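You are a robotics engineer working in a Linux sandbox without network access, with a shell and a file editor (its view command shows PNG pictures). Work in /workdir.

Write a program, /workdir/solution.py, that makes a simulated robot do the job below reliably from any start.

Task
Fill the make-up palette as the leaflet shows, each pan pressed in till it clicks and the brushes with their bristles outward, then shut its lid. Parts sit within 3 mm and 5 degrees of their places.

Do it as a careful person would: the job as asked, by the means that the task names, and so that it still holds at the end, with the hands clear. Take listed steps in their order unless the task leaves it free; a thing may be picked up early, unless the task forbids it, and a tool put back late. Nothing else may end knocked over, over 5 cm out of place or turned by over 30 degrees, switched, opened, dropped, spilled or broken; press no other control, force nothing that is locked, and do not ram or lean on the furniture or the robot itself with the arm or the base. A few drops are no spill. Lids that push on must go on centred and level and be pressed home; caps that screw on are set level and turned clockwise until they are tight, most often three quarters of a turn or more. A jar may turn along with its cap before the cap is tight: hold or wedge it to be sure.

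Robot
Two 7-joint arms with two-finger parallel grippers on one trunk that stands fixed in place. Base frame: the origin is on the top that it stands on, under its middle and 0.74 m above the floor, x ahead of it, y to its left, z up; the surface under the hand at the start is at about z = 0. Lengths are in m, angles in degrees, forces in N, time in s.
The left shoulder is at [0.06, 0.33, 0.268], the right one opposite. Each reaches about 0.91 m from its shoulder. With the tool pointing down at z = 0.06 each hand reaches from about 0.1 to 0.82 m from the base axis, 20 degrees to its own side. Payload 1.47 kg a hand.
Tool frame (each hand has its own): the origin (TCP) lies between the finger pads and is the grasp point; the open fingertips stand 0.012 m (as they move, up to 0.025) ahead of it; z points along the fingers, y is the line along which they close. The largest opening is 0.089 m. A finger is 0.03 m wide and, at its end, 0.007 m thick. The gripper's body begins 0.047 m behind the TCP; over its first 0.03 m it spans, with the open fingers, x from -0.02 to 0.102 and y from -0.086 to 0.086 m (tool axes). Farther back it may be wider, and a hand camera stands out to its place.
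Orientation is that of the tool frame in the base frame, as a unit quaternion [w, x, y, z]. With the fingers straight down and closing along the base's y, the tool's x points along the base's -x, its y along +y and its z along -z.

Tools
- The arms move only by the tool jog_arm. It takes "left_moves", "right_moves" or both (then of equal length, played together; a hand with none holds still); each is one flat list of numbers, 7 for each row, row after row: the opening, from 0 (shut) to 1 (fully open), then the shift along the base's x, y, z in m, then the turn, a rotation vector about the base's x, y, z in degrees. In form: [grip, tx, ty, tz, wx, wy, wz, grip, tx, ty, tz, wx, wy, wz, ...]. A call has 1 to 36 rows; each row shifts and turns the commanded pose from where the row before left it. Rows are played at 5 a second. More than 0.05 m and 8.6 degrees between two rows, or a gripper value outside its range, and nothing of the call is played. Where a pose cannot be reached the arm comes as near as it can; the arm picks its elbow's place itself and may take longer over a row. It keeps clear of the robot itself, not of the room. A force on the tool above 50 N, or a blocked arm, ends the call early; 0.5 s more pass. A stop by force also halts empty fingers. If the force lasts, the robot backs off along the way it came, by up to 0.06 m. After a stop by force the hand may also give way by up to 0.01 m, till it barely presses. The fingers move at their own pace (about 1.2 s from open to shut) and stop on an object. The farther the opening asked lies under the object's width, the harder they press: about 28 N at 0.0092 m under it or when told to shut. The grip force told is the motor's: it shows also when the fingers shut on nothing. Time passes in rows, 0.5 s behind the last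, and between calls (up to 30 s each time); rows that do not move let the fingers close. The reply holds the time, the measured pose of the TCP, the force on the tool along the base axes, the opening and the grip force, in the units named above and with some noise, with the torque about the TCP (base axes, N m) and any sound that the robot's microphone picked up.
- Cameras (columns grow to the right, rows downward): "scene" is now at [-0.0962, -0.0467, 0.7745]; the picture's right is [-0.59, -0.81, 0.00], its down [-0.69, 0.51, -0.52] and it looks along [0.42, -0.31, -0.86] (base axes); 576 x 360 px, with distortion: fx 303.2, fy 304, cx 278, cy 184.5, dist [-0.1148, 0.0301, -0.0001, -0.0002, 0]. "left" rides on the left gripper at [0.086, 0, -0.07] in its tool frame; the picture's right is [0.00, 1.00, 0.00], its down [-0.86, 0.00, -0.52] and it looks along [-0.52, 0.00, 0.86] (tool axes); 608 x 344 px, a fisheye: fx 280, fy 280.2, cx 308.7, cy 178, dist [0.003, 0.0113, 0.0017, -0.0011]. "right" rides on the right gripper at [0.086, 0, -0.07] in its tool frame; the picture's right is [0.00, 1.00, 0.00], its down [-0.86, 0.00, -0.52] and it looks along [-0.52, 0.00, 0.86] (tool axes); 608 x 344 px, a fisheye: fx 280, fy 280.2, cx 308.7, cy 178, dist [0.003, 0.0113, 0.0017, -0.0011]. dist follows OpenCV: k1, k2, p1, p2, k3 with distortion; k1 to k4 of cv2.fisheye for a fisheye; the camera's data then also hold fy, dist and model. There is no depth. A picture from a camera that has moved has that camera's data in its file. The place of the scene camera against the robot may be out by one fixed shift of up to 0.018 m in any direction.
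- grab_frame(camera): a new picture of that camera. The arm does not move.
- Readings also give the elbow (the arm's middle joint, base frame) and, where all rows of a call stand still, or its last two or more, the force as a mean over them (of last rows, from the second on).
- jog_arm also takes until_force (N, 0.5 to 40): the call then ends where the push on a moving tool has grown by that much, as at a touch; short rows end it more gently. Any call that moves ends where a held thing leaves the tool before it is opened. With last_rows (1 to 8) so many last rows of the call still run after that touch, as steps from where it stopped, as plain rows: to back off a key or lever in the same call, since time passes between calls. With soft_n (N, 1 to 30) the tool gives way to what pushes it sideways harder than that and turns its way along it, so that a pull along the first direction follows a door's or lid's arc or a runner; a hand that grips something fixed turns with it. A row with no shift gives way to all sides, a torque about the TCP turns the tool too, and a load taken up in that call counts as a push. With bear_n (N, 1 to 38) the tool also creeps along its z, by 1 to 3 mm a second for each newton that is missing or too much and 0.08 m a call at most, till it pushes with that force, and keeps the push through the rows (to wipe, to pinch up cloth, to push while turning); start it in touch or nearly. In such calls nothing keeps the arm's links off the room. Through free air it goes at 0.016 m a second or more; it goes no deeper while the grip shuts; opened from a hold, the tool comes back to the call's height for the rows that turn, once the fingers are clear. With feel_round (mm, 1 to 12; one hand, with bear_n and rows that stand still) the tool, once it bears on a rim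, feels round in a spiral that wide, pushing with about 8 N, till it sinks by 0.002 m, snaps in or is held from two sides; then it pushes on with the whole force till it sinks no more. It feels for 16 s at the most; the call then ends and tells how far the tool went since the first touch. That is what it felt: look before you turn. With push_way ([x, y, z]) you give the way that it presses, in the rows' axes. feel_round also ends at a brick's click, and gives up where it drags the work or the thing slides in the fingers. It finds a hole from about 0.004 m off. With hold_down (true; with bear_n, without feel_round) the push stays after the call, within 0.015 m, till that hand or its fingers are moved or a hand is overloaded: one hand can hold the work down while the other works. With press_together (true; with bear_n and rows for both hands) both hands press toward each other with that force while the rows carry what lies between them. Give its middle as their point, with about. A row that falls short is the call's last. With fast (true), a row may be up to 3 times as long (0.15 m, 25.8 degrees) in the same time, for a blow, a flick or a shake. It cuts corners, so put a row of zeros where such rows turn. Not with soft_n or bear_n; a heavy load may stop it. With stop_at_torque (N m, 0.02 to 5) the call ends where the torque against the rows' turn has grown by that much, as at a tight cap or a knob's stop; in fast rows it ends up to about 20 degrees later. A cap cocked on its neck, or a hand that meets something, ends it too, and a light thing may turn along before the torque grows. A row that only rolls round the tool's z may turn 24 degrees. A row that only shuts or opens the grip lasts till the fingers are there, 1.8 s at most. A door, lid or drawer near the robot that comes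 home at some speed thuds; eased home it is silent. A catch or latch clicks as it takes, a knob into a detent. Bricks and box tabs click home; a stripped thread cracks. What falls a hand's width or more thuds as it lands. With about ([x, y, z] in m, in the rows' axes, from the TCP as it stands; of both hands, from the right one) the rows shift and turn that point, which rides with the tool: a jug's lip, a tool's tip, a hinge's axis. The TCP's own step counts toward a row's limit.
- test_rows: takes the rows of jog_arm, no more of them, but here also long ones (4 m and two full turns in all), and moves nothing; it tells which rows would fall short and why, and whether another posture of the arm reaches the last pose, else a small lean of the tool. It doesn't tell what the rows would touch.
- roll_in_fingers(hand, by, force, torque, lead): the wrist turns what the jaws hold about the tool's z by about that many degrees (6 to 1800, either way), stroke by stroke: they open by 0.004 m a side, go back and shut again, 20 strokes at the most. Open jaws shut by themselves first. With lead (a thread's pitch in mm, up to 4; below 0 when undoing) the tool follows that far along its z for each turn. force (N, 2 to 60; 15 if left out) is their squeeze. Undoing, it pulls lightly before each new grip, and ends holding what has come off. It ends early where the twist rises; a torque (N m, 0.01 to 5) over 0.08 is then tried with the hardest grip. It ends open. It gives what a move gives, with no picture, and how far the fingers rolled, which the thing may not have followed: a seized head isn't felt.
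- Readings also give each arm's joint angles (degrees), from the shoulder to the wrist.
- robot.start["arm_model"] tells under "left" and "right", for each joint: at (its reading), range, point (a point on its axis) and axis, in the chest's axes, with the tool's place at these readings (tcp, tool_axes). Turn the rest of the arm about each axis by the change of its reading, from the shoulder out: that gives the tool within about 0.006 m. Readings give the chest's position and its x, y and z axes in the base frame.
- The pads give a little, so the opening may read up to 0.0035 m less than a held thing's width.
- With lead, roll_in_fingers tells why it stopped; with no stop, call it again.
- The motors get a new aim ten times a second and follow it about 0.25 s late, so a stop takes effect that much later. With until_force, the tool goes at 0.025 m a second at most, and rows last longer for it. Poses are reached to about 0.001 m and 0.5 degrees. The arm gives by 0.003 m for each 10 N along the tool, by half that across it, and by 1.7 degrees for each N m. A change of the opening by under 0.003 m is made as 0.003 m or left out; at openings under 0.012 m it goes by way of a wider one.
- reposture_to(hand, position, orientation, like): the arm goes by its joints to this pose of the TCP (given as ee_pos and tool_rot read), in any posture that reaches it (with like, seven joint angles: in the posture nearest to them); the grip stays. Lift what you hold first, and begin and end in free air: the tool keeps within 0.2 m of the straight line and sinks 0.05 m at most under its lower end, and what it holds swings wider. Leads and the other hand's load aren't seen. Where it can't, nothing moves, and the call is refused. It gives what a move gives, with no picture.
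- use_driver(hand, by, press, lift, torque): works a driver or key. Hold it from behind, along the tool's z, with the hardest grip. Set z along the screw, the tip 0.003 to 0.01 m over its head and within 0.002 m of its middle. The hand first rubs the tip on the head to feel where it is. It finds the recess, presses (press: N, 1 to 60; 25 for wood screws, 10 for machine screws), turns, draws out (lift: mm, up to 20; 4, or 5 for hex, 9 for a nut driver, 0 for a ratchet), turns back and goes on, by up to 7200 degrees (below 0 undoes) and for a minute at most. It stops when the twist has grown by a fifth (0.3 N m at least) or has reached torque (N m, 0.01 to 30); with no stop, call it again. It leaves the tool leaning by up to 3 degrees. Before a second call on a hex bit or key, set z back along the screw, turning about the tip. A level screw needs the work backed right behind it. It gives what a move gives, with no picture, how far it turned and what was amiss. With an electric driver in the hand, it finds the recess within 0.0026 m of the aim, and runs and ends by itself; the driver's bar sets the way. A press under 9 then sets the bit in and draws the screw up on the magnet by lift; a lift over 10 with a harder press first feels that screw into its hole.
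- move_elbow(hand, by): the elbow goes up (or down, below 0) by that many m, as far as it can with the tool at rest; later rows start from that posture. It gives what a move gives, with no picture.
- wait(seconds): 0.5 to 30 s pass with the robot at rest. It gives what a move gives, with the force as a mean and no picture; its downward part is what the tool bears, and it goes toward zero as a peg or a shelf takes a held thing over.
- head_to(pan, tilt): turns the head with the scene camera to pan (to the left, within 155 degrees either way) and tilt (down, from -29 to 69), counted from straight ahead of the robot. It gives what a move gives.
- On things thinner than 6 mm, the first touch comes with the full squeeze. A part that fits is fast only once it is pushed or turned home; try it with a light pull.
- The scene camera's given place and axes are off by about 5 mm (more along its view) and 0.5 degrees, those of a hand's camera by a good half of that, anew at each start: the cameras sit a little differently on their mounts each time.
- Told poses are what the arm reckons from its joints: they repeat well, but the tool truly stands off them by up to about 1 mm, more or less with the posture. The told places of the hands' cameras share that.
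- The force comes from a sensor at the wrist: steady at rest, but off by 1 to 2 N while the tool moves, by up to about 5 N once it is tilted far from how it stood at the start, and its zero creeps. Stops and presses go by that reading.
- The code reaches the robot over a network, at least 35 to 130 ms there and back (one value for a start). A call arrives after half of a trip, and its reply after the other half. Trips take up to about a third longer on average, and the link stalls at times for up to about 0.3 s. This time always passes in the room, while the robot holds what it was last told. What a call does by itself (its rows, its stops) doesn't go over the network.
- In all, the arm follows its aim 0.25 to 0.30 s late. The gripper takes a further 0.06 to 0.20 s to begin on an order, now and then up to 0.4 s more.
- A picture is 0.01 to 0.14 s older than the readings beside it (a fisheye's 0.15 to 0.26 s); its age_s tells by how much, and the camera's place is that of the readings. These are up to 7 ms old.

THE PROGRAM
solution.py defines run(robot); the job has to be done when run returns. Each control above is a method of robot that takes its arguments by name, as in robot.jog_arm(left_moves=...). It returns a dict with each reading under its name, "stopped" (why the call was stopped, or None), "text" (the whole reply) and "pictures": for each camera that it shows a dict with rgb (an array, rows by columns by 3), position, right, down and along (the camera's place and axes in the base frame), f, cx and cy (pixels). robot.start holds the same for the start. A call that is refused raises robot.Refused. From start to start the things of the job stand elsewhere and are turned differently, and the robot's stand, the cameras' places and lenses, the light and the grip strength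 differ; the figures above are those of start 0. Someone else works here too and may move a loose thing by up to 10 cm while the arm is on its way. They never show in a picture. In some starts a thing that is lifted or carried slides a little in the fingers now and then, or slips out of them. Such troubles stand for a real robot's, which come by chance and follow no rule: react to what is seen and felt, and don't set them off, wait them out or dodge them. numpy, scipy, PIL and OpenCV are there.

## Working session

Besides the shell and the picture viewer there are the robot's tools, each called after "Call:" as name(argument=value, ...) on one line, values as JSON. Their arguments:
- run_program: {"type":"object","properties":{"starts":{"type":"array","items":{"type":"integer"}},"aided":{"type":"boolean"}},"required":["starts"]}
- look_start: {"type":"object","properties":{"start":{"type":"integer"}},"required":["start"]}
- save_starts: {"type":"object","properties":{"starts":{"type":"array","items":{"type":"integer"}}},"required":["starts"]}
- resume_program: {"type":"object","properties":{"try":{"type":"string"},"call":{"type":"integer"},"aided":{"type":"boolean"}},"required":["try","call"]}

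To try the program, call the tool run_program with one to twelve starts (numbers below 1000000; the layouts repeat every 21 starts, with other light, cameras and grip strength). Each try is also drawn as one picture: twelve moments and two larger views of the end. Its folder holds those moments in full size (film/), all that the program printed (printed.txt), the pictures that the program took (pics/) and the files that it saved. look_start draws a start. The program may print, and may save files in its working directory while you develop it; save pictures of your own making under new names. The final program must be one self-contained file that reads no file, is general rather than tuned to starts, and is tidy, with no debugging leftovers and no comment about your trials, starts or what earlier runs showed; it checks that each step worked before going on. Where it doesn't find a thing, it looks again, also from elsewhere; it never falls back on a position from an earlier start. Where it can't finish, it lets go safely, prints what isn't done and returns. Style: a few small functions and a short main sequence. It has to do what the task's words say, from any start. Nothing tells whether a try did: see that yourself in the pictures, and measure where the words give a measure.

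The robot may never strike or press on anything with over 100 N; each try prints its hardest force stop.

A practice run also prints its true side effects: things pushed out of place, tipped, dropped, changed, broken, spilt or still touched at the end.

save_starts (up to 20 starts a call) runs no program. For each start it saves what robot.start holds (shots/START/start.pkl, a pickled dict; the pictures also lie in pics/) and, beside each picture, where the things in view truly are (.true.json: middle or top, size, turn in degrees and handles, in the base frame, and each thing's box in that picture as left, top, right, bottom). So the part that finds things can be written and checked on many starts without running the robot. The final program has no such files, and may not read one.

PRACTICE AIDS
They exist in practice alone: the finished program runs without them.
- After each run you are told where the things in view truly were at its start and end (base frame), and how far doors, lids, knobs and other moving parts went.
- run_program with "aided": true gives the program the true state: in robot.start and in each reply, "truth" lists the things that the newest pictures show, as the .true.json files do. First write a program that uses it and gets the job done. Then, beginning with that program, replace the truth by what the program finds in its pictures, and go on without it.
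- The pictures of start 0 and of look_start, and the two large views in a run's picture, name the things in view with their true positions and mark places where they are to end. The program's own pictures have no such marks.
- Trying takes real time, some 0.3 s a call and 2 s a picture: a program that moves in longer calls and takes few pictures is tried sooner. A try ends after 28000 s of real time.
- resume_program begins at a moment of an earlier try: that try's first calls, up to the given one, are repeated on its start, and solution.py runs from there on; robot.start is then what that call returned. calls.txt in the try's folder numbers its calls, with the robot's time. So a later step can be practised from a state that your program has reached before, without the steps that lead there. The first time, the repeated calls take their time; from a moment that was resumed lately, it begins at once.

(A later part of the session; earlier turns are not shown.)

Call:
run_program(starts=[0,5,7,13,15,17,18,19], aided=true)

```text
start 0: the program ran to its end; ended at 103 s after 67 calls; force stops 0; side effects: none; picture: runs/019_start0/film.png
truly, at the start (base frame, m): make-up palette middle [0.279, -0.269, 0.007], turned -84.0 degrees; pink eye brush middle [0.391, -0.011, 0.005], turned -121.0 degrees; white eye brush middle [0.328, -0.606, 0.005], turned 36.0 degrees; champagne eye shadow pan middle [0.342, -0.495, 0.006], turned 13.0 degrees; gilt eye shadow pan middle [0.041, -0.136, 0.006], turned -178.0 degrees; copper eye shadow pan middle [0.161, -0.374, 0.006], turned -166.0 degrees; cocoa eye shadow pan middle [0.168, 0.064, 0.006], turned 139.0 degrees; plum eye shadow pan middle [0.283, 0.048, 0.006], turned 149.0 degrees; frost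 eye shadow pan middle [0.05, -0.451, 0.006], turned -108.0 degrees; slate eye shadow pan middle [0.389, -0.102, 0.006], turned 6.0 degrees; moss eye shadow pan middle [0.41, -0.532, 0.006], turned -177.0 degrees; lagoon eye shadow pan middle [0.22, -0.524, 0.006], turned 28.0 degrees; navy eye shadow pan middle [0.11, -0.191, 0.006], turned 138.0 degrees; petal blush pan middle [0.141, -0.597, 0.006], turned -133.0 degrees; poppy blush pan middle [0.144, -0.003, 0.006], turned -153.0 degrees; header card middle [0.401, 0.175, 0.104], turned -90.0 degrees
truly, at the end (base frame, m): make-up palette middle [0.279, -0.269, 0.007], turned -84.0 degrees; pink eye brush middle [0.391, -0.011, 0.005], turned -121.0 degrees; white eye brush middle [0.328, -0.606, 0.005], turned 36.0 degrees; champagne eye shadow pan middle [0.342, -0.495, 0.006], turned 13.0 degrees; gilt eye shadow pan middle [0.041, -0.136, 0.006], turned -178.0 degrees; copper eye shadow pan middle [0.161, -0.374, 0.006], turned -166.0 degrees; cocoa eye shadow pan middle [0.168, 0.064, 0.006], turned 139.0 degrees; plum eye shadow pan middle [0.283, 0.048, 0.006], turned 149.0 degrees; frost eye shadow pan middle [0.05, -0.451, 0.006], turned -108.0 degrees; slate eye shadow pan middle [0.389, -0.102, 0.006], turned 6.0 degrees; moss eye shadow pan middle [0.41, -0.532, 0.006], turned -177.0 degrees; lagoon eye shadow pan middle [0.22, -0.524, 0.006], turned 28.0 degrees; navy eye shadow pan middle [0.11, -0.191, 0.006], turned 138.0 degrees; petal blush pan middle [0.141, -0.597, 0.006], turned -133.0 degrees; poppy blush pan middle [0.144, -0.003, 0.006], turned -153.0 degrees
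truly, parts that move: make-up palette lid turns from 0 (shut) to 140 (open) degrees: 140 at the start, 140 to 140 on the way, 140 at the end
real 178 {}

start 5: the program ran to its end; ended at 93 s after 68 calls; force stops 0; side effects: none; picture: runs/019_start5/film.png
truly, at the start (base frame, m): make-up palette middle [0.265, -0.439, 0.007], turned -105.0 degrees; pink eye brush middle [0.315, -0.081, 0.005], turned 24.0 degrees; white eye brush middle [0.086, -0.561, 0.005], turned -87.0 degrees; champagne eye shadow pan middle [0.259, -0.749, 0.006], turned -128.0 degrees; gilt eye shadow pan middle [0.298, -0.269, 0.006], turned 109.0 degrees; copper eye shadow pan middle [0.024, -0.633, 0.006], turned -53.0 degrees; cocoa eye shadow pan middle [0.483, -0.11, 0.006], turned -156.0 degrees; plum eye shadow pan middle [0.146, -0.26, 0.006], turned 85.0 degrees; frost eye shadow pan middle [0.398, -0.654, 0.006], turned 170.0 degrees; slate eye shadow pan middle [0.207, -0.212, 0.006], turned -158.0 degrees; moss eye shadow pan middle [-0.005, -0.515, 0.006], turned -12.0 degrees; lagoon eye shadow pan middle [0.34, -0.62, 0.006], turned -109.0 degrees; navy eye shadow pan middle [0.111, -0.078, 0.006], turned 89.0 degrees; petal blush pan middle [0.095, -0.687, 0.006], turned 109.0 degrees; poppy blush pan middle [0.327, -0.182, 0.006], turned 110.0 degrees; header card middle [0.401, 0.075, 0.104], turned -90.0 degrees
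truly, at the end (base frame, m): make-up palette middle [0.265, -0.439, 0.007], turned -105.0 degrees; pink eye brush middle [0.315, -0.081, 0.005], turned 24.0 degrees; white eye brush middle [0.086, -0.561, 0.005], turned -87.0 degrees; champagne eye shadow pan middle [0.259, -0.749, 0.006], turned -128.0 degrees; gilt eye shadow pan middle [0.298, -0.269, 0.006], turned 109.0 degrees; copper eye shadow pan middle [0.024, -0.633, 0.006], turned -53.0 degrees; cocoa eye shadow pan middle [0.483, -0.11, 0.006], turned -156.0 degrees; plum eye shadow pan middle [0.146, -0.26, 0.006], turned 85.0 degrees; frost eye shadow pan middle [0.398, -0.654, 0.006], turned 170.0 degrees; slate eye shadow pan middle [0.207, -0.212, 0.006], turned -158.0 degrees; moss eye shadow pan middle [-0.005, -0.515, 0.006], turned -12.0 degrees; lagoon eye shadow pan middle [0.34, -0.62, 0.006], turned -109.0 degrees; navy eye shadow pan middle [0.111, -0.078, 0.006], turned 89.0 degrees; petal blush pan middle [0.095, -0.687, 0.006], turned 109.0 degrees; poppy blush pan middle [0.327, -0.182, 0.006], turned 110.0 degrees
truly, parts that move: make-up palette lid turns from 0 (shut) to 140 (open) degrees: 140 at the start, 140 to 140 on the way, 140 at the end
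left0 the left arm refused a move: it found no way there; nothing moved
no view left [ 0.265 -0.439  0.   ] (np.float64(-15.000000000000014), np.float64(9.999999999999986), np.float64(-40.000000000000014))
no view left [ 0.265 -0.439  0.   ] (np.float64(165.0), np.float64(190.0), np.float64(140.0))
no view left [ 0.265 -0.439  0.   ] (np.float64(-105.00000000000001), np.float64(-80.00000000000001), np.float64(-130.0))
real 159 {}

start 7: the program ran to its end; ended at 117 s after 68 calls; force stops 0; side effects: none; picture: runs/019_start7/film.png
truly, at the start (base frame, m): make-up palette middle [0.271, -0.073, 0.007], turned -87.0 degrees; pink eye brush middle [0.384, 0.188, 0.005], turned -63.0 degrees; white eye brush middle [0.209, -0.323, 0.005], turned 112.0 degrees; champagne eye shadow pan middle [0.107, -0.109, 0.006], turned -20.0 degrees; gilt eye shadow pan middle [0.13, 0.031, 0.006], turned 131.0 degrees; copper eye shadow pan middle [0.488, -0.367, 0.006], turned 15.0 degrees; cocoa eye shadow pan middle [0.022, 0.086, 0.006], turned -27.0 degrees; plum eye shadow pan middle [0.378, 0.099, 0.006], turned 56.0 degrees; frost eye shadow pan middle [0.301, -0.267, 0.006], turned -161.0 degrees; slate eye shadow pan middle [0.157, 0.129, 0.006], turned 92.0 degrees; moss eye shadow pan middle [0.255, -0.407, 0.006], turned 145.0 degrees; lagoon eye shadow pan middle [0.366, -0.297, 0.006], turned -146.0 degrees; navy eye shadow pan middle [0.304, 0.155, 0.006], turned -28.0 degrees; petal blush pan middle [0.138, -0.175, 0.006], turned -172.0 degrees; poppy blush pan middle [0.054, 0.163, 0.006], turned -106.0 degrees; header card middle [0.401, 0.375, 0.104], turned -90.0 degrees
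truly, at the end (base frame, m): make-up palette middle [0.271, -0.073, 0.007], turned -87.0 degrees; pink eye brush middle [0.384, 0.188, 0.005], turned -63.0 degrees; white eye brush middle [0.209, -0.323, 0.005], turned 112.0 degrees; champagne eye shadow pan middle [0.107, -0.109, 0.006], turned -20.0 degrees; gilt eye shadow pan middle [0.13, 0.031, 0.006], turned 131.0 degrees; copper eye shadow pan middle [0.488, -0.367, 0.006], turned 15.0 degrees; cocoa eye shadow pan middle [0.022, 0.086, 0.006], turned -27.0 degrees; plum eye shadow pan middle [0.378, 0.099, 0.006], turned 56.0 degrees; frost eye shadow pan middle [0.301, -0.267, 0.006], turned -161.0 degrees; slate eye shadow pan middle [0.157, 0.129, 0.006], turned 92.0 degrees; moss eye shadow pan middle [0.255, -0.407, 0.006], turned 145.0 degrees; lagoon eye shadow pan middle [0.454, -0.319, 0.006], turned -150.0 degrees; navy eye shadow pan middle [0.304, 0.155, 0.006], turned -28.0 degrees; petal blush pan middle [0.138, -0.175, 0.006], turned -172.0 degrees; poppy blush pan middle [0.054, 0.163, 0.006], turned -106.0 degrees; grey tier bar middle [0.255, 0.65, 0.009], turned -90.0 degrees
truly, parts that move: make-up palette lid turns from 0 (shut) to 140 (open) degrees: 140 at the start, 140 to 140 on the way, 140 at the end
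right0 the right arm refused a move: it found no way there; nothing moved
real 203 {}

start 13: the program ran to its end; ended at 100 s after 62 calls; force stops 0; side effects: none; picture: runs/019_start13/film.png
truly, at the start (base frame, m): make-up palette middle [0.286, -0.197, 0.007], turned -84.0 degrees; pink eye brush middle [0.327, 0.021, 0.005], turned -175.0 degrees; white eye brush middle [0.306, -0.509, 0.005], turned -99.0 degrees; champagne eye shadow pan middle [0.329, -0.414, 0.006], turned 114.0 degrees; gilt eye shadow pan middle [0.115, 0.166, 0.006], turned -108.0 degrees; copper eye shadow pan middle [0.061, -0.195, 0.006], turned 111.0 degrees; cocoa eye shadow pan middle [0.481, 0.015, 0.006], turned 5.0 degrees; plum eye shadow pan middle [0.172, 0.098, 0.006], turned 85.0 degrees; frost eye shadow pan middle [0.245, -0.504, 0.006], turned -111.0 degrees; slate eye shadow pan middle [0.059, -0.083, 0.006], turned -105.0 degrees; moss eye shadow pan middle [0.455, -0.359, 0.006], turned -104.0 degrees; lagoon eye shadow pan middle [0.161, -0.368, 0.006], turned 31.0 degrees; navy eye shadow pan middle [0.17, -0.184, 0.006], turned 148.0 degrees; petal blush pan middle [0.158, -0.528, 0.006], turned 70.0 degrees; poppy blush pan middle [0.24, 0.061, 0.006], turned -179.0 degrees; make-up palette lid middle [0.415, -0.185, 0.052], turned to 140.0 degrees (shut 0.0, open 140.0)
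truly, at the end (base frame, m): make-up palette middle [0.286, -0.197, 0.007], turned -84.0 degrees; pink eye brush middle [0.327, 0.021, 0.005], turned -175.0 degrees; white eye brush middle [0.306, -0.509, 0.005], turned -99.0 degrees; champagne eye shadow pan middle [0.329, -0.414, 0.006], turned 114.0 degrees; gilt eye shadow pan middle [0.115, 0.166, 0.006], turned -108.0 degrees; copper eye shadow pan middle [0.061, -0.195, 0.006], turned 111.0 degrees; cocoa eye shadow pan middle [0.481, 0.015, 0.006], turned 5.0 degrees; plum eye shadow pan middle [0.172, 0.098, 0.006], turned 85.0 degrees; frost eye shadow pan middle [0.245, -0.504, 0.006], turned -111.0 degrees; slate eye shadow pan middle [0.059, -0.083, 0.006], turned -105.0 degrees; moss eye shadow pan middle [0.455, -0.359, 0.006], turned -104.0 degrees; lagoon eye shadow pan middle [0.161, -0.368, 0.006], turned 31.0 degrees; navy eye shadow pan middle [0.17, -0.184, 0.006], turned 148.0 degrees; poppy blush pan middle [0.24, 0.061, 0.006], turned -179.0 degrees; violet tester lipstick middle [0.221, 0.756, 0.043], turned -90.0 degrees; grey tier bar middle [0.255, 0.55, 0.009], turned -90.0 degrees
truly, parts that move: make-up palette lid turns from 0 (shut) to 140 (open) degrees: 140 at the start, 140 to 140 on the way, 140 at the end
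real 174 {}

start 15: the program ran to its end; ended at 116 s after 74 calls; force stops 0; side effects: none; picture: runs/019_start15/film.png
truly, at the start (base frame, m): make-up palette middle [0.285, -0.089, 0.007], turned -103.0 degrees; pink eye brush middle [0.225, 0.122, 0.005], turned -106.0 degrees; white eye brush middle [0.352, -0.307, 0.005], turned -74.0 degrees; champagne eye shadow pan middle [0.225, -0.275, 0.006], turned 168.0 degrees; gilt eye shadow pan middle [0.426, -0.009, 0.006], turned 158.0 degrees; copper eye shadow pan middle [0.433, -0.304, 0.006], turned 163.0 degrees; cocoa eye shadow pan middle [0.071, 0.101, 0.006], turned 111.0 degrees; plum eye shadow pan middle [0.113, 0.244, 0.006], turned -116.0 degrees; frost eye shadow pan middle [0.443, -0.376, 0.006], turned -63.0 degrees; slate eye shadow pan middle [0.168, 0.1, 0.006], turned -61.0 degrees; moss eye shadow pan middle [0.26, -0.368, 0.006], turned 77.0 degrees; lagoon eye shadow pan middle [0.293, -0.285, 0.006], turned 101.0 degrees; navy eye shadow pan middle [0.332, 0.104, 0.006], turned 108.0 degrees; petal blush pan middle [0.135, -0.238, 0.006], turned 17.0 degrees; poppy blush pan middle [0.502, 0.139, 0.006], turned -56.0 degrees; make-up palette lid middle [0.412, -0.118, 0.052], turned to 140.0 degrees (shut 0.0, open 140.0)
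truly, at the end (base frame, m): make-up palette middle [0.285, -0.089, 0.007], turned -103.0 degrees; pink eye brush middle [0.225, 0.122, 0.005], turned -106.0 degrees; white eye brush middle [0.352, -0.307, 0.005], turned -74.0 degrees; champagne eye shadow pan middle [0.225, -0.275, 0.006], turned 168.0 degrees; gilt eye shadow pan middle [0.426, -0.009, 0.006], turned 158.0 degrees; copper eye shadow pan middle [0.433, -0.304, 0.006], turned 163.0 degrees; cocoa eye shadow pan middle [0.071, 0.101, 0.006], turned 111.0 degrees; plum eye shadow pan middle [0.113, 0.244, 0.006], turned -116.0 degrees; frost eye shadow pan middle [0.443, -0.376, 0.006], turned -63.0 degrees; slate eye shadow pan middle [0.168, 0.1, 0.006], turned -61.0 degrees; moss eye shadow pan middle [0.26, -0.368, 0.006], turned 77.0 degrees; lagoon eye shadow pan middle [0.293, -0.285, 0.006], turned 101.0 degrees; navy eye shadow pan middle [0.332, 0.104, 0.006], turned 108.0 degrees; petal blush pan middle [0.135, -0.238, 0.006], turned 17.0 degrees; poppy blush pan middle [0.502, 0.139, 0.006], turned -56.0 degrees; lipstick stand plinth middle [0.381, 0.647, 0.01], turned -90.0 degrees
truly, parts that move: make-up palette lid turns from 0 (shut) to 140 (open) degrees: 140 at the start, 140 to 140 on the way, 140 at the end
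right1 the right arm did not keep to its way
real 197 {}

start 17: the program ran to its end; ended at 88 s after 62 calls; force stops 0; side effects: none; picture: runs/019_start17/film.png
truly, at the start (base frame, m): make-up palette middle [0.221, -0.395, 0.007], turned -92.0 degrees; pink eye brush middle [0.314, -0.092, 0.005], turned 73.0 degrees; white eye brush middle [0.226, -0.613, 0.005], turned -39.0 degrees; champagne eye shadow pan middle [0.046, -0.517, 0.006], turned -46.0 degrees; gilt eye shadow pan middle [0.212, -0.104, 0.006], turned -6.0 degrees; copper eye shadow pan middle [0.329, -0.655, 0.006], turned -62.0 degrees; cocoa eye shadow pan middle [0.302, -0.217, 0.006], turned -71.0 degrees; plum eye shadow pan middle [0.383, -0.258, 0.006], turned -90.0 degrees; frost eye shadow pan middle [0.358, -0.505, 0.006], turned 4.0 degrees; slate eye shadow pan middle [0.405, -0.12, 0.006], turned -15.0 degrees; moss eye shadow pan middle [0.113, -0.664, 0.006], turned -15.0 degrees; lagoon eye shadow pan middle [0.194, -0.695, 0.006], turned 107.0 degrees; navy eye shadow pan middle [0.408, -0.186, 0.006], turned 79.0 degrees; petal blush pan middle [0.402, -0.652, 0.006], turned 174.0 degrees; poppy blush pan middle [0.133, -0.192, 0.006], turned 165.0 degrees; header card middle [0.401, 0.075, 0.104], turned -90.0 degrees
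truly, at the end (base frame, m): make-up palette middle [0.221, -0.395, 0.007], turned -92.0 degrees; pink eye brush middle [0.314, -0.092, 0.005], turned 73.0 degrees; champagne eye shadow pan middle [0.046, -0.517, 0.006], turned -46.0 degrees; gilt eye shadow pan middle [0.212, -0.104, 0.006], turned -6.0 degrees; copper eye shadow pan middle [0.329, -0.655, 0.006], turned -62.0 degrees; cocoa eye shadow pan middle [0.302, -0.217, 0.006], turned -71.0 degrees; plum eye shadow pan middle [0.383, -0.258, 0.006], turned -90.0 degrees; frost eye shadow pan middle [0.358, -0.505, 0.006], turned 4.0 degrees; slate eye shadow pan middle [0.405, -0.12, 0.006], turned -15.0 degrees; navy eye shadow pan middle [0.408, -0.186, 0.006], turned 79.0 degrees; petal blush pan middle [0.402, -0.652, 0.006], turned 174.0 degrees; poppy blush pan middle [0.133, -0.192, 0.006], turned 165.0 degrees
truly, parts that move: make-up palette lid turns from 0 (shut) to 140 (open) degrees: 140 at the start, 140 to 140 on the way, 140 at the end
no view left [ 0.221 -0.395  0.   ] (np.float64(-2.0), np.float64(23.0), np.float64(-27.0))
no view left [ 0.221 -0.395  0.   ] (np.float64(178.0), np.float64(203.0), np.float64(153.0))
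no view left [ 0.221 -0.395  0.   ] (np.float64(-92.0), np.float64(-67.0), np.float64(-117.0))
real 158 {}

start 18: the program ran to its end; ended at 108 s after 65 calls; force stops 0; side effects: none; picture: runs/019_start18/film.png
truly, at the start (base frame, m): make-up palette middle [0.249, -0.188, 0.007], turned -88.0 degrees; pink eye brush middle [0.411, 0.022, 0.005], turned 126.0 degrees; white eye brush middle [0.377, -0.395, 0.005], turned -138.0 degrees; champagne eye shadow pan middle [0.287, -0.435, 0.006], turned -37.0 degrees; gilt eye shadow pan middle [0.236, -0.028, 0.006], turned 78.0 degrees; copper eye shadow pan middle [0.142, -0.452, 0.006], turned -84.0 degrees; cocoa eye shadow pan middle [0.288, 0.114, 0.006], turned 90.0 degrees; plum eye shadow pan middle [0.13, -0.207, 0.006], turned 125.0 degrees; frost eye shadow pan middle [0.198, -0.528, 0.006], turned 121.0 degrees; slate eye shadow pan middle [0.29, 0.004, 0.006], turned 28.0 degrees; moss eye shadow pan middle [0.168, -0.398, 0.006], turned -81.0 degrees; lagoon eye shadow pan middle [0.05, -0.462, 0.006], turned -27.0 degrees; navy eye shadow pan middle [0.193, 0.146, 0.006], turned -28.0 degrees; petal blush pan middle [0.091, -0.111, 0.006], turned -81.0 degrees; poppy blush pan middle [0.063, 0.183, 0.006], turned -13.0 degrees; header card middle [0.401, 0.275, 0.104], turned -90.0 degrees
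truly, at the end (base frame, m): make-up palette middle [0.249, -0.188, 0.007], turned -88.0 degrees; pink eye brush middle [0.411, 0.022, 0.005], turned 126.0 degrees; white eye brush middle [0.377, -0.395, 0.005], turned -138.0 degrees; champagne eye shadow pan middle [0.287, -0.435, 0.006], turned -37.0 degrees; gilt eye shadow pan middle [0.236, -0.028, 0.006], turned 78.0 degrees; cocoa eye shadow pan middle [0.288, 0.114, 0.006], turned 90.0 degrees; plum eye shadow pan middle [0.13, -0.207, 0.006], turned 125.0 degrees; slate eye shadow pan middle [0.29, 0.004, 0.006], turned 28.0 degrees; lagoon eye shadow pan middle [0.05, -0.462, 0.006], turned -27.0 degrees; navy eye shadow pan middle [0.193, 0.146, 0.006], turned -28.0 degrees; petal blush pan middle [0.091, -0.111, 0.006], turned -81.0 degrees; poppy blush pan middle [0.063, 0.183, 0.006], turned -13.0 degrees; violet tester lipstick middle [0.221, 0.756, 0.043], turned -90.0 degrees; coral tester lipstick middle [0.325, 0.756, 0.043], turned -90.0 degrees; grey tier bar middle [0.255, 0.55, 0.009], turned -90.0 degrees; ruby tester lipstick middle [0.273, 0.808, 0.043], turned -90.0 degrees
truly, parts that move: make-up palette lid turns from 0 (shut) to 140 (open) degrees: 140 at the start, 140 to 140 on the way, 140 at the end
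real 187 {}

start 19: the program ran to its end; ended at 114 s after 69 calls; force stops 0; side effects: none; picture: runs/019_start19/film.png
truly, at the start (base frame, m): make-up palette middle [0.289, -0.177, 0.007], turned -101.0 degrees; pink eye brush middle [0.384, 0.051, 0.005], turned 135.0 degrees; white eye brush middle [0.487, -0.454, 0.005], turned 71.0 degrees; champagne eye shadow pan middle [0.436, -0.348, 0.006], turned 166.0 degrees; gilt eye shadow pan middle [0.034, 0.1, 0.006], turned 117.0 degrees; copper eye shadow pan middle [0.088, -0.452, 0.006], turned -161.0 degrees; cocoa eye shadow pan middle [0.145, 0.023, 0.006], turned 79.0 degrees; plum eye shadow pan middle [0.261, 0.086, 0.006], turned 87.0 degrees; frost eye shadow pan middle [0.325, -0.409, 0.006], turned 24.0 degrees; slate eye shadow pan middle [0.167, -0.163, 0.006], turned 3.0 degrees; moss eye shadow pan middle [0.262, -0.354, 0.006], turned 180.0 degrees; lagoon eye shadow pan middle [0.134, -0.258, 0.006], turned -141.0 degrees; navy eye shadow pan middle [0.153, -0.041, 0.006], turned -4.0 degrees; petal blush pan middle [0.266, -0.49, 0.006], turned -12.0 degrees; poppy blush pan middle [0.186, 0.111, 0.006], turned -152.0 degrees; leaflet middle [0.576, -0.097, 0.133], turned -86.0 degrees
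truly, at the end (base frame, m): make-up palette middle [0.289, -0.177, 0.007], turned -101.0 degrees; pink eye brush middle [0.384, 0.051, 0.005], turned 135.0 degrees; white eye brush middle [0.487, -0.454, 0.005], turned 71.0 degrees; champagne eye shadow pan middle [0.436, -0.348, 0.006], turned 166.0 degrees; gilt eye shadow pan middle [0.034, 0.1, 0.006], turned 117.0 degrees; cocoa eye shadow pan middle [0.145, 0.023, 0.006], turned 79.0 degrees; plum eye shadow pan middle [0.261, 0.086, 0.006], turned 87.0 degrees; frost eye shadow pan middle [0.325, -0.409, 0.006], turned 24.0 degrees; slate eye shadow pan middle [0.167, -0.163, 0.006], turned 3.0 degrees; moss eye shadow pan middle [0.262, -0.354, 0.006], turned 180.0 degrees; lagoon eye shadow pan middle [0.134, -0.258, 0.006], turned -141.0 degrees; navy eye shadow pan middle [0.153, -0.041, 0.006], turned -4.0 degrees; petal blush pan middle [0.266, -0.49, 0.006], turned -12.0 degrees; poppy blush pan middle [0.186, 0.111, 0.006], turned -152.0 degrees; lipstick stand plinth middle [0.381, 0.547, 0.01], turned -90.0 degrees
truly, parts that move: make-up palette lid turns from 0 (shut) to 140 (open) degrees: 140 at the start, 140 to 140 on the way, 140 at the end
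real 199 {}
```

```bash
cd /workdir; mkdir -p data; for d in runs/018_start* runs/019_start*; do ln -sfn ../$d data/${d##*start}; done; ls data/5; grep -h -v 'True {}' data/*/log.txt | cut -c1-220
```

```text
cal_left1.pkl
cal_right0.pkl
cal_right1.pkl
cal_right2.pkl
cal_right3.pkl
calls.txt
film
film.png
left1.pkl
left2.pkl
log.txt
part_left_pink.pkl
part_left_poppy.pkl
part_left_slate.pkl
part_right_copper.pkl
part_right_frost.pkl
part_right_lagoon.pkl
pics
pre0.pkl
pre1.pkl
pre2.pkl
printed.txt
right0.pkl
right1.pkl
right2.pkl
scene0.pkl
scene1.pkl
scene2.pkl
solution.py
truth.pkl
hop left [17, -85, -59, 7, -58, 88, -156] [0.221 0.218 0.106] dev [-34, 52, 53, 5, 54, -44, 0] T 0.0 the left arm refused a move: it found no way there; nothing moved {}
hop right [-117, -86, 47, 81, 56, 134, 93] [ 0.441 -0.297  0.328] dev [10, 12, 9, -2, -8, -12, 9] T 3.1 False {}
hop right [-117, -86, 47, 81, 56, 134, 93] [ 0.441 -0.297  0.328] dev [10, 12, 9, -2, -8, -12, 9] T 0.8 False {}
hop right [-117, -86, 47, 81, 56, 134, 93] [ 0.441 -0.297  0.328] dev [10, 12, 9, -2, -8, -12, 9] T 0.8 False {}
hop left [-18, -5, -62, 73, -8, 60, 12] [ 0.12  -0.195  0.328] dev [36, -7, 33, 1, 5, 17, 62] T 0.0 the left arm refused a move: it found no way there; nothing moved {}
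hop right [-50, -97, -5, 32, 12, 126, -72] [ 0.099 -0.305  0.328] dev [25, 38, 2, 54, -7, -18, -40] T 0.0 the right arm refused a move: it found no way there; nothing moved {}
```

```bash
cd /workdir && ls && cat src/a_head.py src/b_kin.py
```

```text
build.sh
carve.py
carved.pkl
carveshow.py
data
dev_run.py
dev_util.py
dump.py
fake.py
kin.py
kin0.py
lay.py
lib.py
mont.py
ov.py
pics
runs
shots
solution.py
src
start0
t1.py
t2.py
truth.py
util.py
"""Fill the make-up palette as its leaflet shows and shut the lid."""
import itertools
from dataclasses import dataclass, replace

import cv2
import numpy as np
from scipy import ndimage
from scipy.optimize import least_squares, linear_sum_assignment
from scipy.sparse.csgraph import dijkstra
from scipy.spatial.distance import cdist
from scipy.spatial.transform import Rotation

X, Y, Z = np.eye(3)


class Failed(Exception):
    """A step did not work."""


def unit(v):
    return v / np.maximum(np.linalg.norm(v, axis=-1, keepdims=True), 1e-12)


def wrap(angle, period=2 * np.pi):
    return (angle + period / 2) % period - period / 2


def rot_z(angle):
    R = np.zeros(np.shape(angle) + (3, 3))
    R[..., 0, 0] = R[..., 1, 1] = np.cos(angle)
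    R[..., 1, 0], R[..., 0, 1], R[..., 2, 2] = np.sin(angle), -np.sin(angle), 1
    return R


def rot(vector):
    return Rotation.from_rotvec(vector).as_matrix()


def tool_axes(yaw, lean=0.0):
    """Fingers down, camera on the side opposite to yaw; a positive lean raises the camera."""
    return rot_z(yaw) @ np.diag([-1.0, 1, -1]) @ rot(lean * Y)


# ---------------------------------------------------------------- the robot's build

HANDS = ('left', 'right')
BASE = {'left': np.array([.06, .33, 0]), 'right': np.array([.06, -.33, 0])}
JOINT_ORIGIN = np.array([(0, 0, .268), (0, 0, 0), (0, -.293, 0), (.0525, 0, 0),
                         (.0775, -.3425, 0), (0, 0, 0), (.076, .097, 0)])
JOINT_TWIST = [rot(np.radians(a) * X) for a in (0, -90, 90, 90, 90, 90, -90)]
JOINT_SIGN = {'left': np.array([-1, 1, -1, -1, -1, 1, -1]), 'right': np.array([1, 1, 1, -1, 1, 1, 1])}
JOINT_ZERO = np.array([0, 0, 0, 180, 0, 0, 0])
JOINT_RANGE = np.radians([(-171, 171), (-112, 114), (-171, 171), (4, 155), (-171, 171), (-90, 172), (-171, 171)])
JOINT_WEIGHT = np.array([1, 1, .8, .8, .5, .5, .2])
FLANGE = .1498
MAX_OPENING = .089
PAD_HALF = .016


def chain(start, end, radius, step=.03):
    """Spheres (x, y, z, radius) along a line."""
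    count = int(np.ceil(np.linalg.norm(np.subtract(end, start)) / step)) + 1
    return [(*centre, radius) for centre in np.linspace(start, end, count)]


LINK_SPHERES = [
    chain((0, 0, 0), (0, 0, .16), .061) + chain((-.06, 0, .03), (-.08, 0, .03), .03),
    chain((0, 0, -.1), (0, 0, -.02), .058) + chain((0, -.01, 0), (0, .04, 0), .06),
    chain((0, 0, .04), (0, 0, .075), .056) + chain((0, -.03, .072), (0, -.1, .065), .05)
    + chain((0, -.12, .04), (0, -.17, 0), .052),
    chain((0, 0, -.11), (.03, 0, -.04), .052) + chain((.0525, 0, 0), (.0525, -.03, 0), .054),
    chain((0, 0, .03), (0, 0, .065), .054) + chain((.02, -.015, .065), (.0775, -.06, .06), .048)
    + chain((.0775, -.08, .045), (.0775, -.15, 0), .048),
    chain((0, 0, -.18), (0, 0, -.12), .045) + chain((0, .02, -.1), (0, .06, -.05), .04)
    + chain((0, .06, -.025), (0, .06, 0), .04),
    chain((0, 0, -.02), (0, 0, .02), .044) + chain((.03, 0, 0), (.076, 0, 0), .044)
    + chain((.076, .03, 0), (.076, .08, 0), .044)]
LINK_OF = np.concatenate([[link] * len(spheres) for link, spheres in enumerate(LINK_SPHERES)])
ARM_SPHERES = np.concatenate(LINK_SPHERES)
MAST_SPHERES = np.array(
    chain((0, 0, .01), (0, 0, .035), .052) + chain((0, 0, .06), (0, 0, .11), .036)
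    + chain((-.1, 0, .13), (.035, 0, .13), .034, .02) + chain((-.07, 0, .16), (-.13, 0, .7), .04)
    + chain((-.11, -.03, .76), (-.11, .03, .76), .07))


def fingertip(opening):
    """How far the fingertips stand ahead of the TCP."""
    return np.sqrt(.055 ** 2 - (opening / 2 - .009) ** 2) - .0297


def hand_spheres(opening, load=0.0):
    """The gripper and its camera in the tool frame; load is the length of what it holds."""
    tip, gap = fingertip(opening), opening / 2
    spheres = [(0, 0, -.15, .042), (-.042, 0, -.1, .024), (.093, 0, -.083, .024),
               (.065, 0, -.105, .018), (.045, 0, -.12, .018)]
    for side in (-1, 1):
        spheres += [(0, side * .02, -.072, .028), (0, side * .012, -.11, .036), (0, side * .035, -.092, .022),
                    (0, side * (gap + .026), tip - .083, .017), (0, side * (gap + .025), tip - .061, .014)]
        for out, back, radius in ((.0035, .0035, .0035), (.0035, .009, .0035), (.0055, .017, .0055),
                                  (.0055, .027, .0055), (.009, .037, .009), (.013, .047, .012)):
            y, x = side * (gap + out), PAD_HALF - radius
            spheres += chain((-x, y, tip - back), (x, y, tip - back), radius, 2 * radius)
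    if load:
        spheres += chain((-load / 2, 0, tip), (load / 2, 0, tip), .012, .02)
    return np.array(spheres)


def link_frames(hand, Q):
    """Origins and axes of the base and the seven links for each posture; the last origin is the TCP."""
    Q = np.atleast_2d(Q)
    origins, axes = [np.tile(BASE[hand], (len(Q), 1))], [np.tile(np.eye(3), (len(Q), 1, 1))]
    for joint in range(7):
        origins.append(origins[-1] + axes[-1] @ JOINT_ORIGIN[joint])
        axes.append(axes[-1] @ JOINT_TWIST[joint] @ rot_z(Q[:, joint]))
    origins[7] = origins[7] + FLANGE * axes[7][:, :, 2]
    return np.stack(origins, 1), np.stack(axes, 1)


def tool_pose(hand, q):
    origins, axes = link_frames(hand, q)
    return origins[0, 7], axes[0, 7]


def body_spheres(hand, Q, gripper):
    """Centres (posture, sphere, xyz), radii and link numbers of the whole arm."""
    origins, axes = link_frames(hand, Q)
    spheres, links = np.vstack([ARM_SPHERES, gripper]), np.r_[LINK_OF, [7] * len(gripper)]
    centres = [origins[:, [link]] + spheres[links == link, :3] @ axes[:, link].swapaxes(1, 2) for link in range(8)]
    return np.concatenate(centres, 1), spheres[:, 3], links


def within_range(Q):
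    return ((Q > JOINT_RANGE[:, 0]) & (Q < JOINT_RANGE[:, 1])).all(-1)


def postures(hand, p, R):
    """The postures that put the TCP at a pose, in closed form for a sweep of the last joint."""
    q7 = np.radians(np.arange(-168, 169, 3.0))
    R6 = R @ rot_z(-q7) @ JOINT_TWIST[6].T
    wrist = p - FLANGE * R[:, 2] - R6 @ JOINT_ORIGIN[6] - BASE[hand] - JOINT_ORIGIN[0]
    upper, fore = np.array([.0525, 0, .293]), JOINT_ORIGIN[4]
    a, b = np.linalg.norm(upper), np.linalg.norm(fore)
    bend = ((wrist ** 2).sum(1) - a * a - b * b) / (2 * a * b)
    q4 = np.pi - np.arccos(np.clip(bend, -1, 1)) - np.arcsin(upper[0] / a) - np.arcsin(fore[0] / b)
    R34 = JOINT_TWIST[3] @ rot_z(q4)
    line, line3, forearm3 = unit(wrist), unit(upper + R34 @ fore), R34 @ -Y
    normal3, axis6 = np.cross(line3, Y), R6[:, :, 2]
    along = (axis6 * line).sum(1)
    across = axis6 - along[:, None] * line
    swing = -(forearm3 * line3).sum(1) * along / ((forearm3 * normal3).sum(1) * np.linalg.norm(across, axis=1) + 1e-12)
    solved, swing, found = (abs(bend) < 1) & (abs(swing) < 1), np.clip(swing, -1, 1)[:, None], []
    for side, flip in itertools.product((1, -1), (0, 1)):
        normal = swing * unit(across) + side * np.sqrt(1 - swing ** 2) * np.cross(line, unit(across))
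        R3 = (np.stack([line, normal, np.cross(line, normal)], 2)
              @ np.stack([line3, normal3, np.cross(line3, normal3)], 1))
        M = (R3 @ R34 @ JOINT_TWIST[4]).swapaxes(1, 2) @ R6
        Q = np.stack([wrap(np.arctan2(R3[:, 1, 2], R3[:, 0, 2]) + flip * np.pi),
                      np.arccos(np.clip(R3[:, 2, 2], -1, 1)) * (1 - 2 * flip),
                      wrap(np.arctan2(R3[:, 2, 1], -R3[:, 2, 0]) + flip * np.pi), q4,
                      np.arctan2(M[:, 0, 2], -M[:, 1, 2]), np.arctan2(M[:, 2, 0], M[:, 2, 1]), q7], 1)
        found.append(Q[solved & within_range(Q)])
    return np.concatenate(found)


def follow(hand, Q, poses):
    """Postures (pose, posture, joint) as the TCP is jogged through poses with the least joint motion."""
    track = []
    for point, R in poses:
        for _ in range(2):
            origins, axes = link_frames(hand, Q)
            joints = axes[:, 1:, :, 2]
            jacobian = np.concatenate([np.cross(joints, origins[:, 7:] - origins[:, 1:]), joints], 2).swapaxes(1, 2)
            turn = Rotation.from_matrix(R @ axes[:, 7].swapaxes(1, 2)).as_rotvec()
            Q = Q + (np.linalg.pinv(jacobian) @ np.c_[point - origins[:, 7], turn][..., None])[..., 0]
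        track.append(Q)
    return np.array(track)
```

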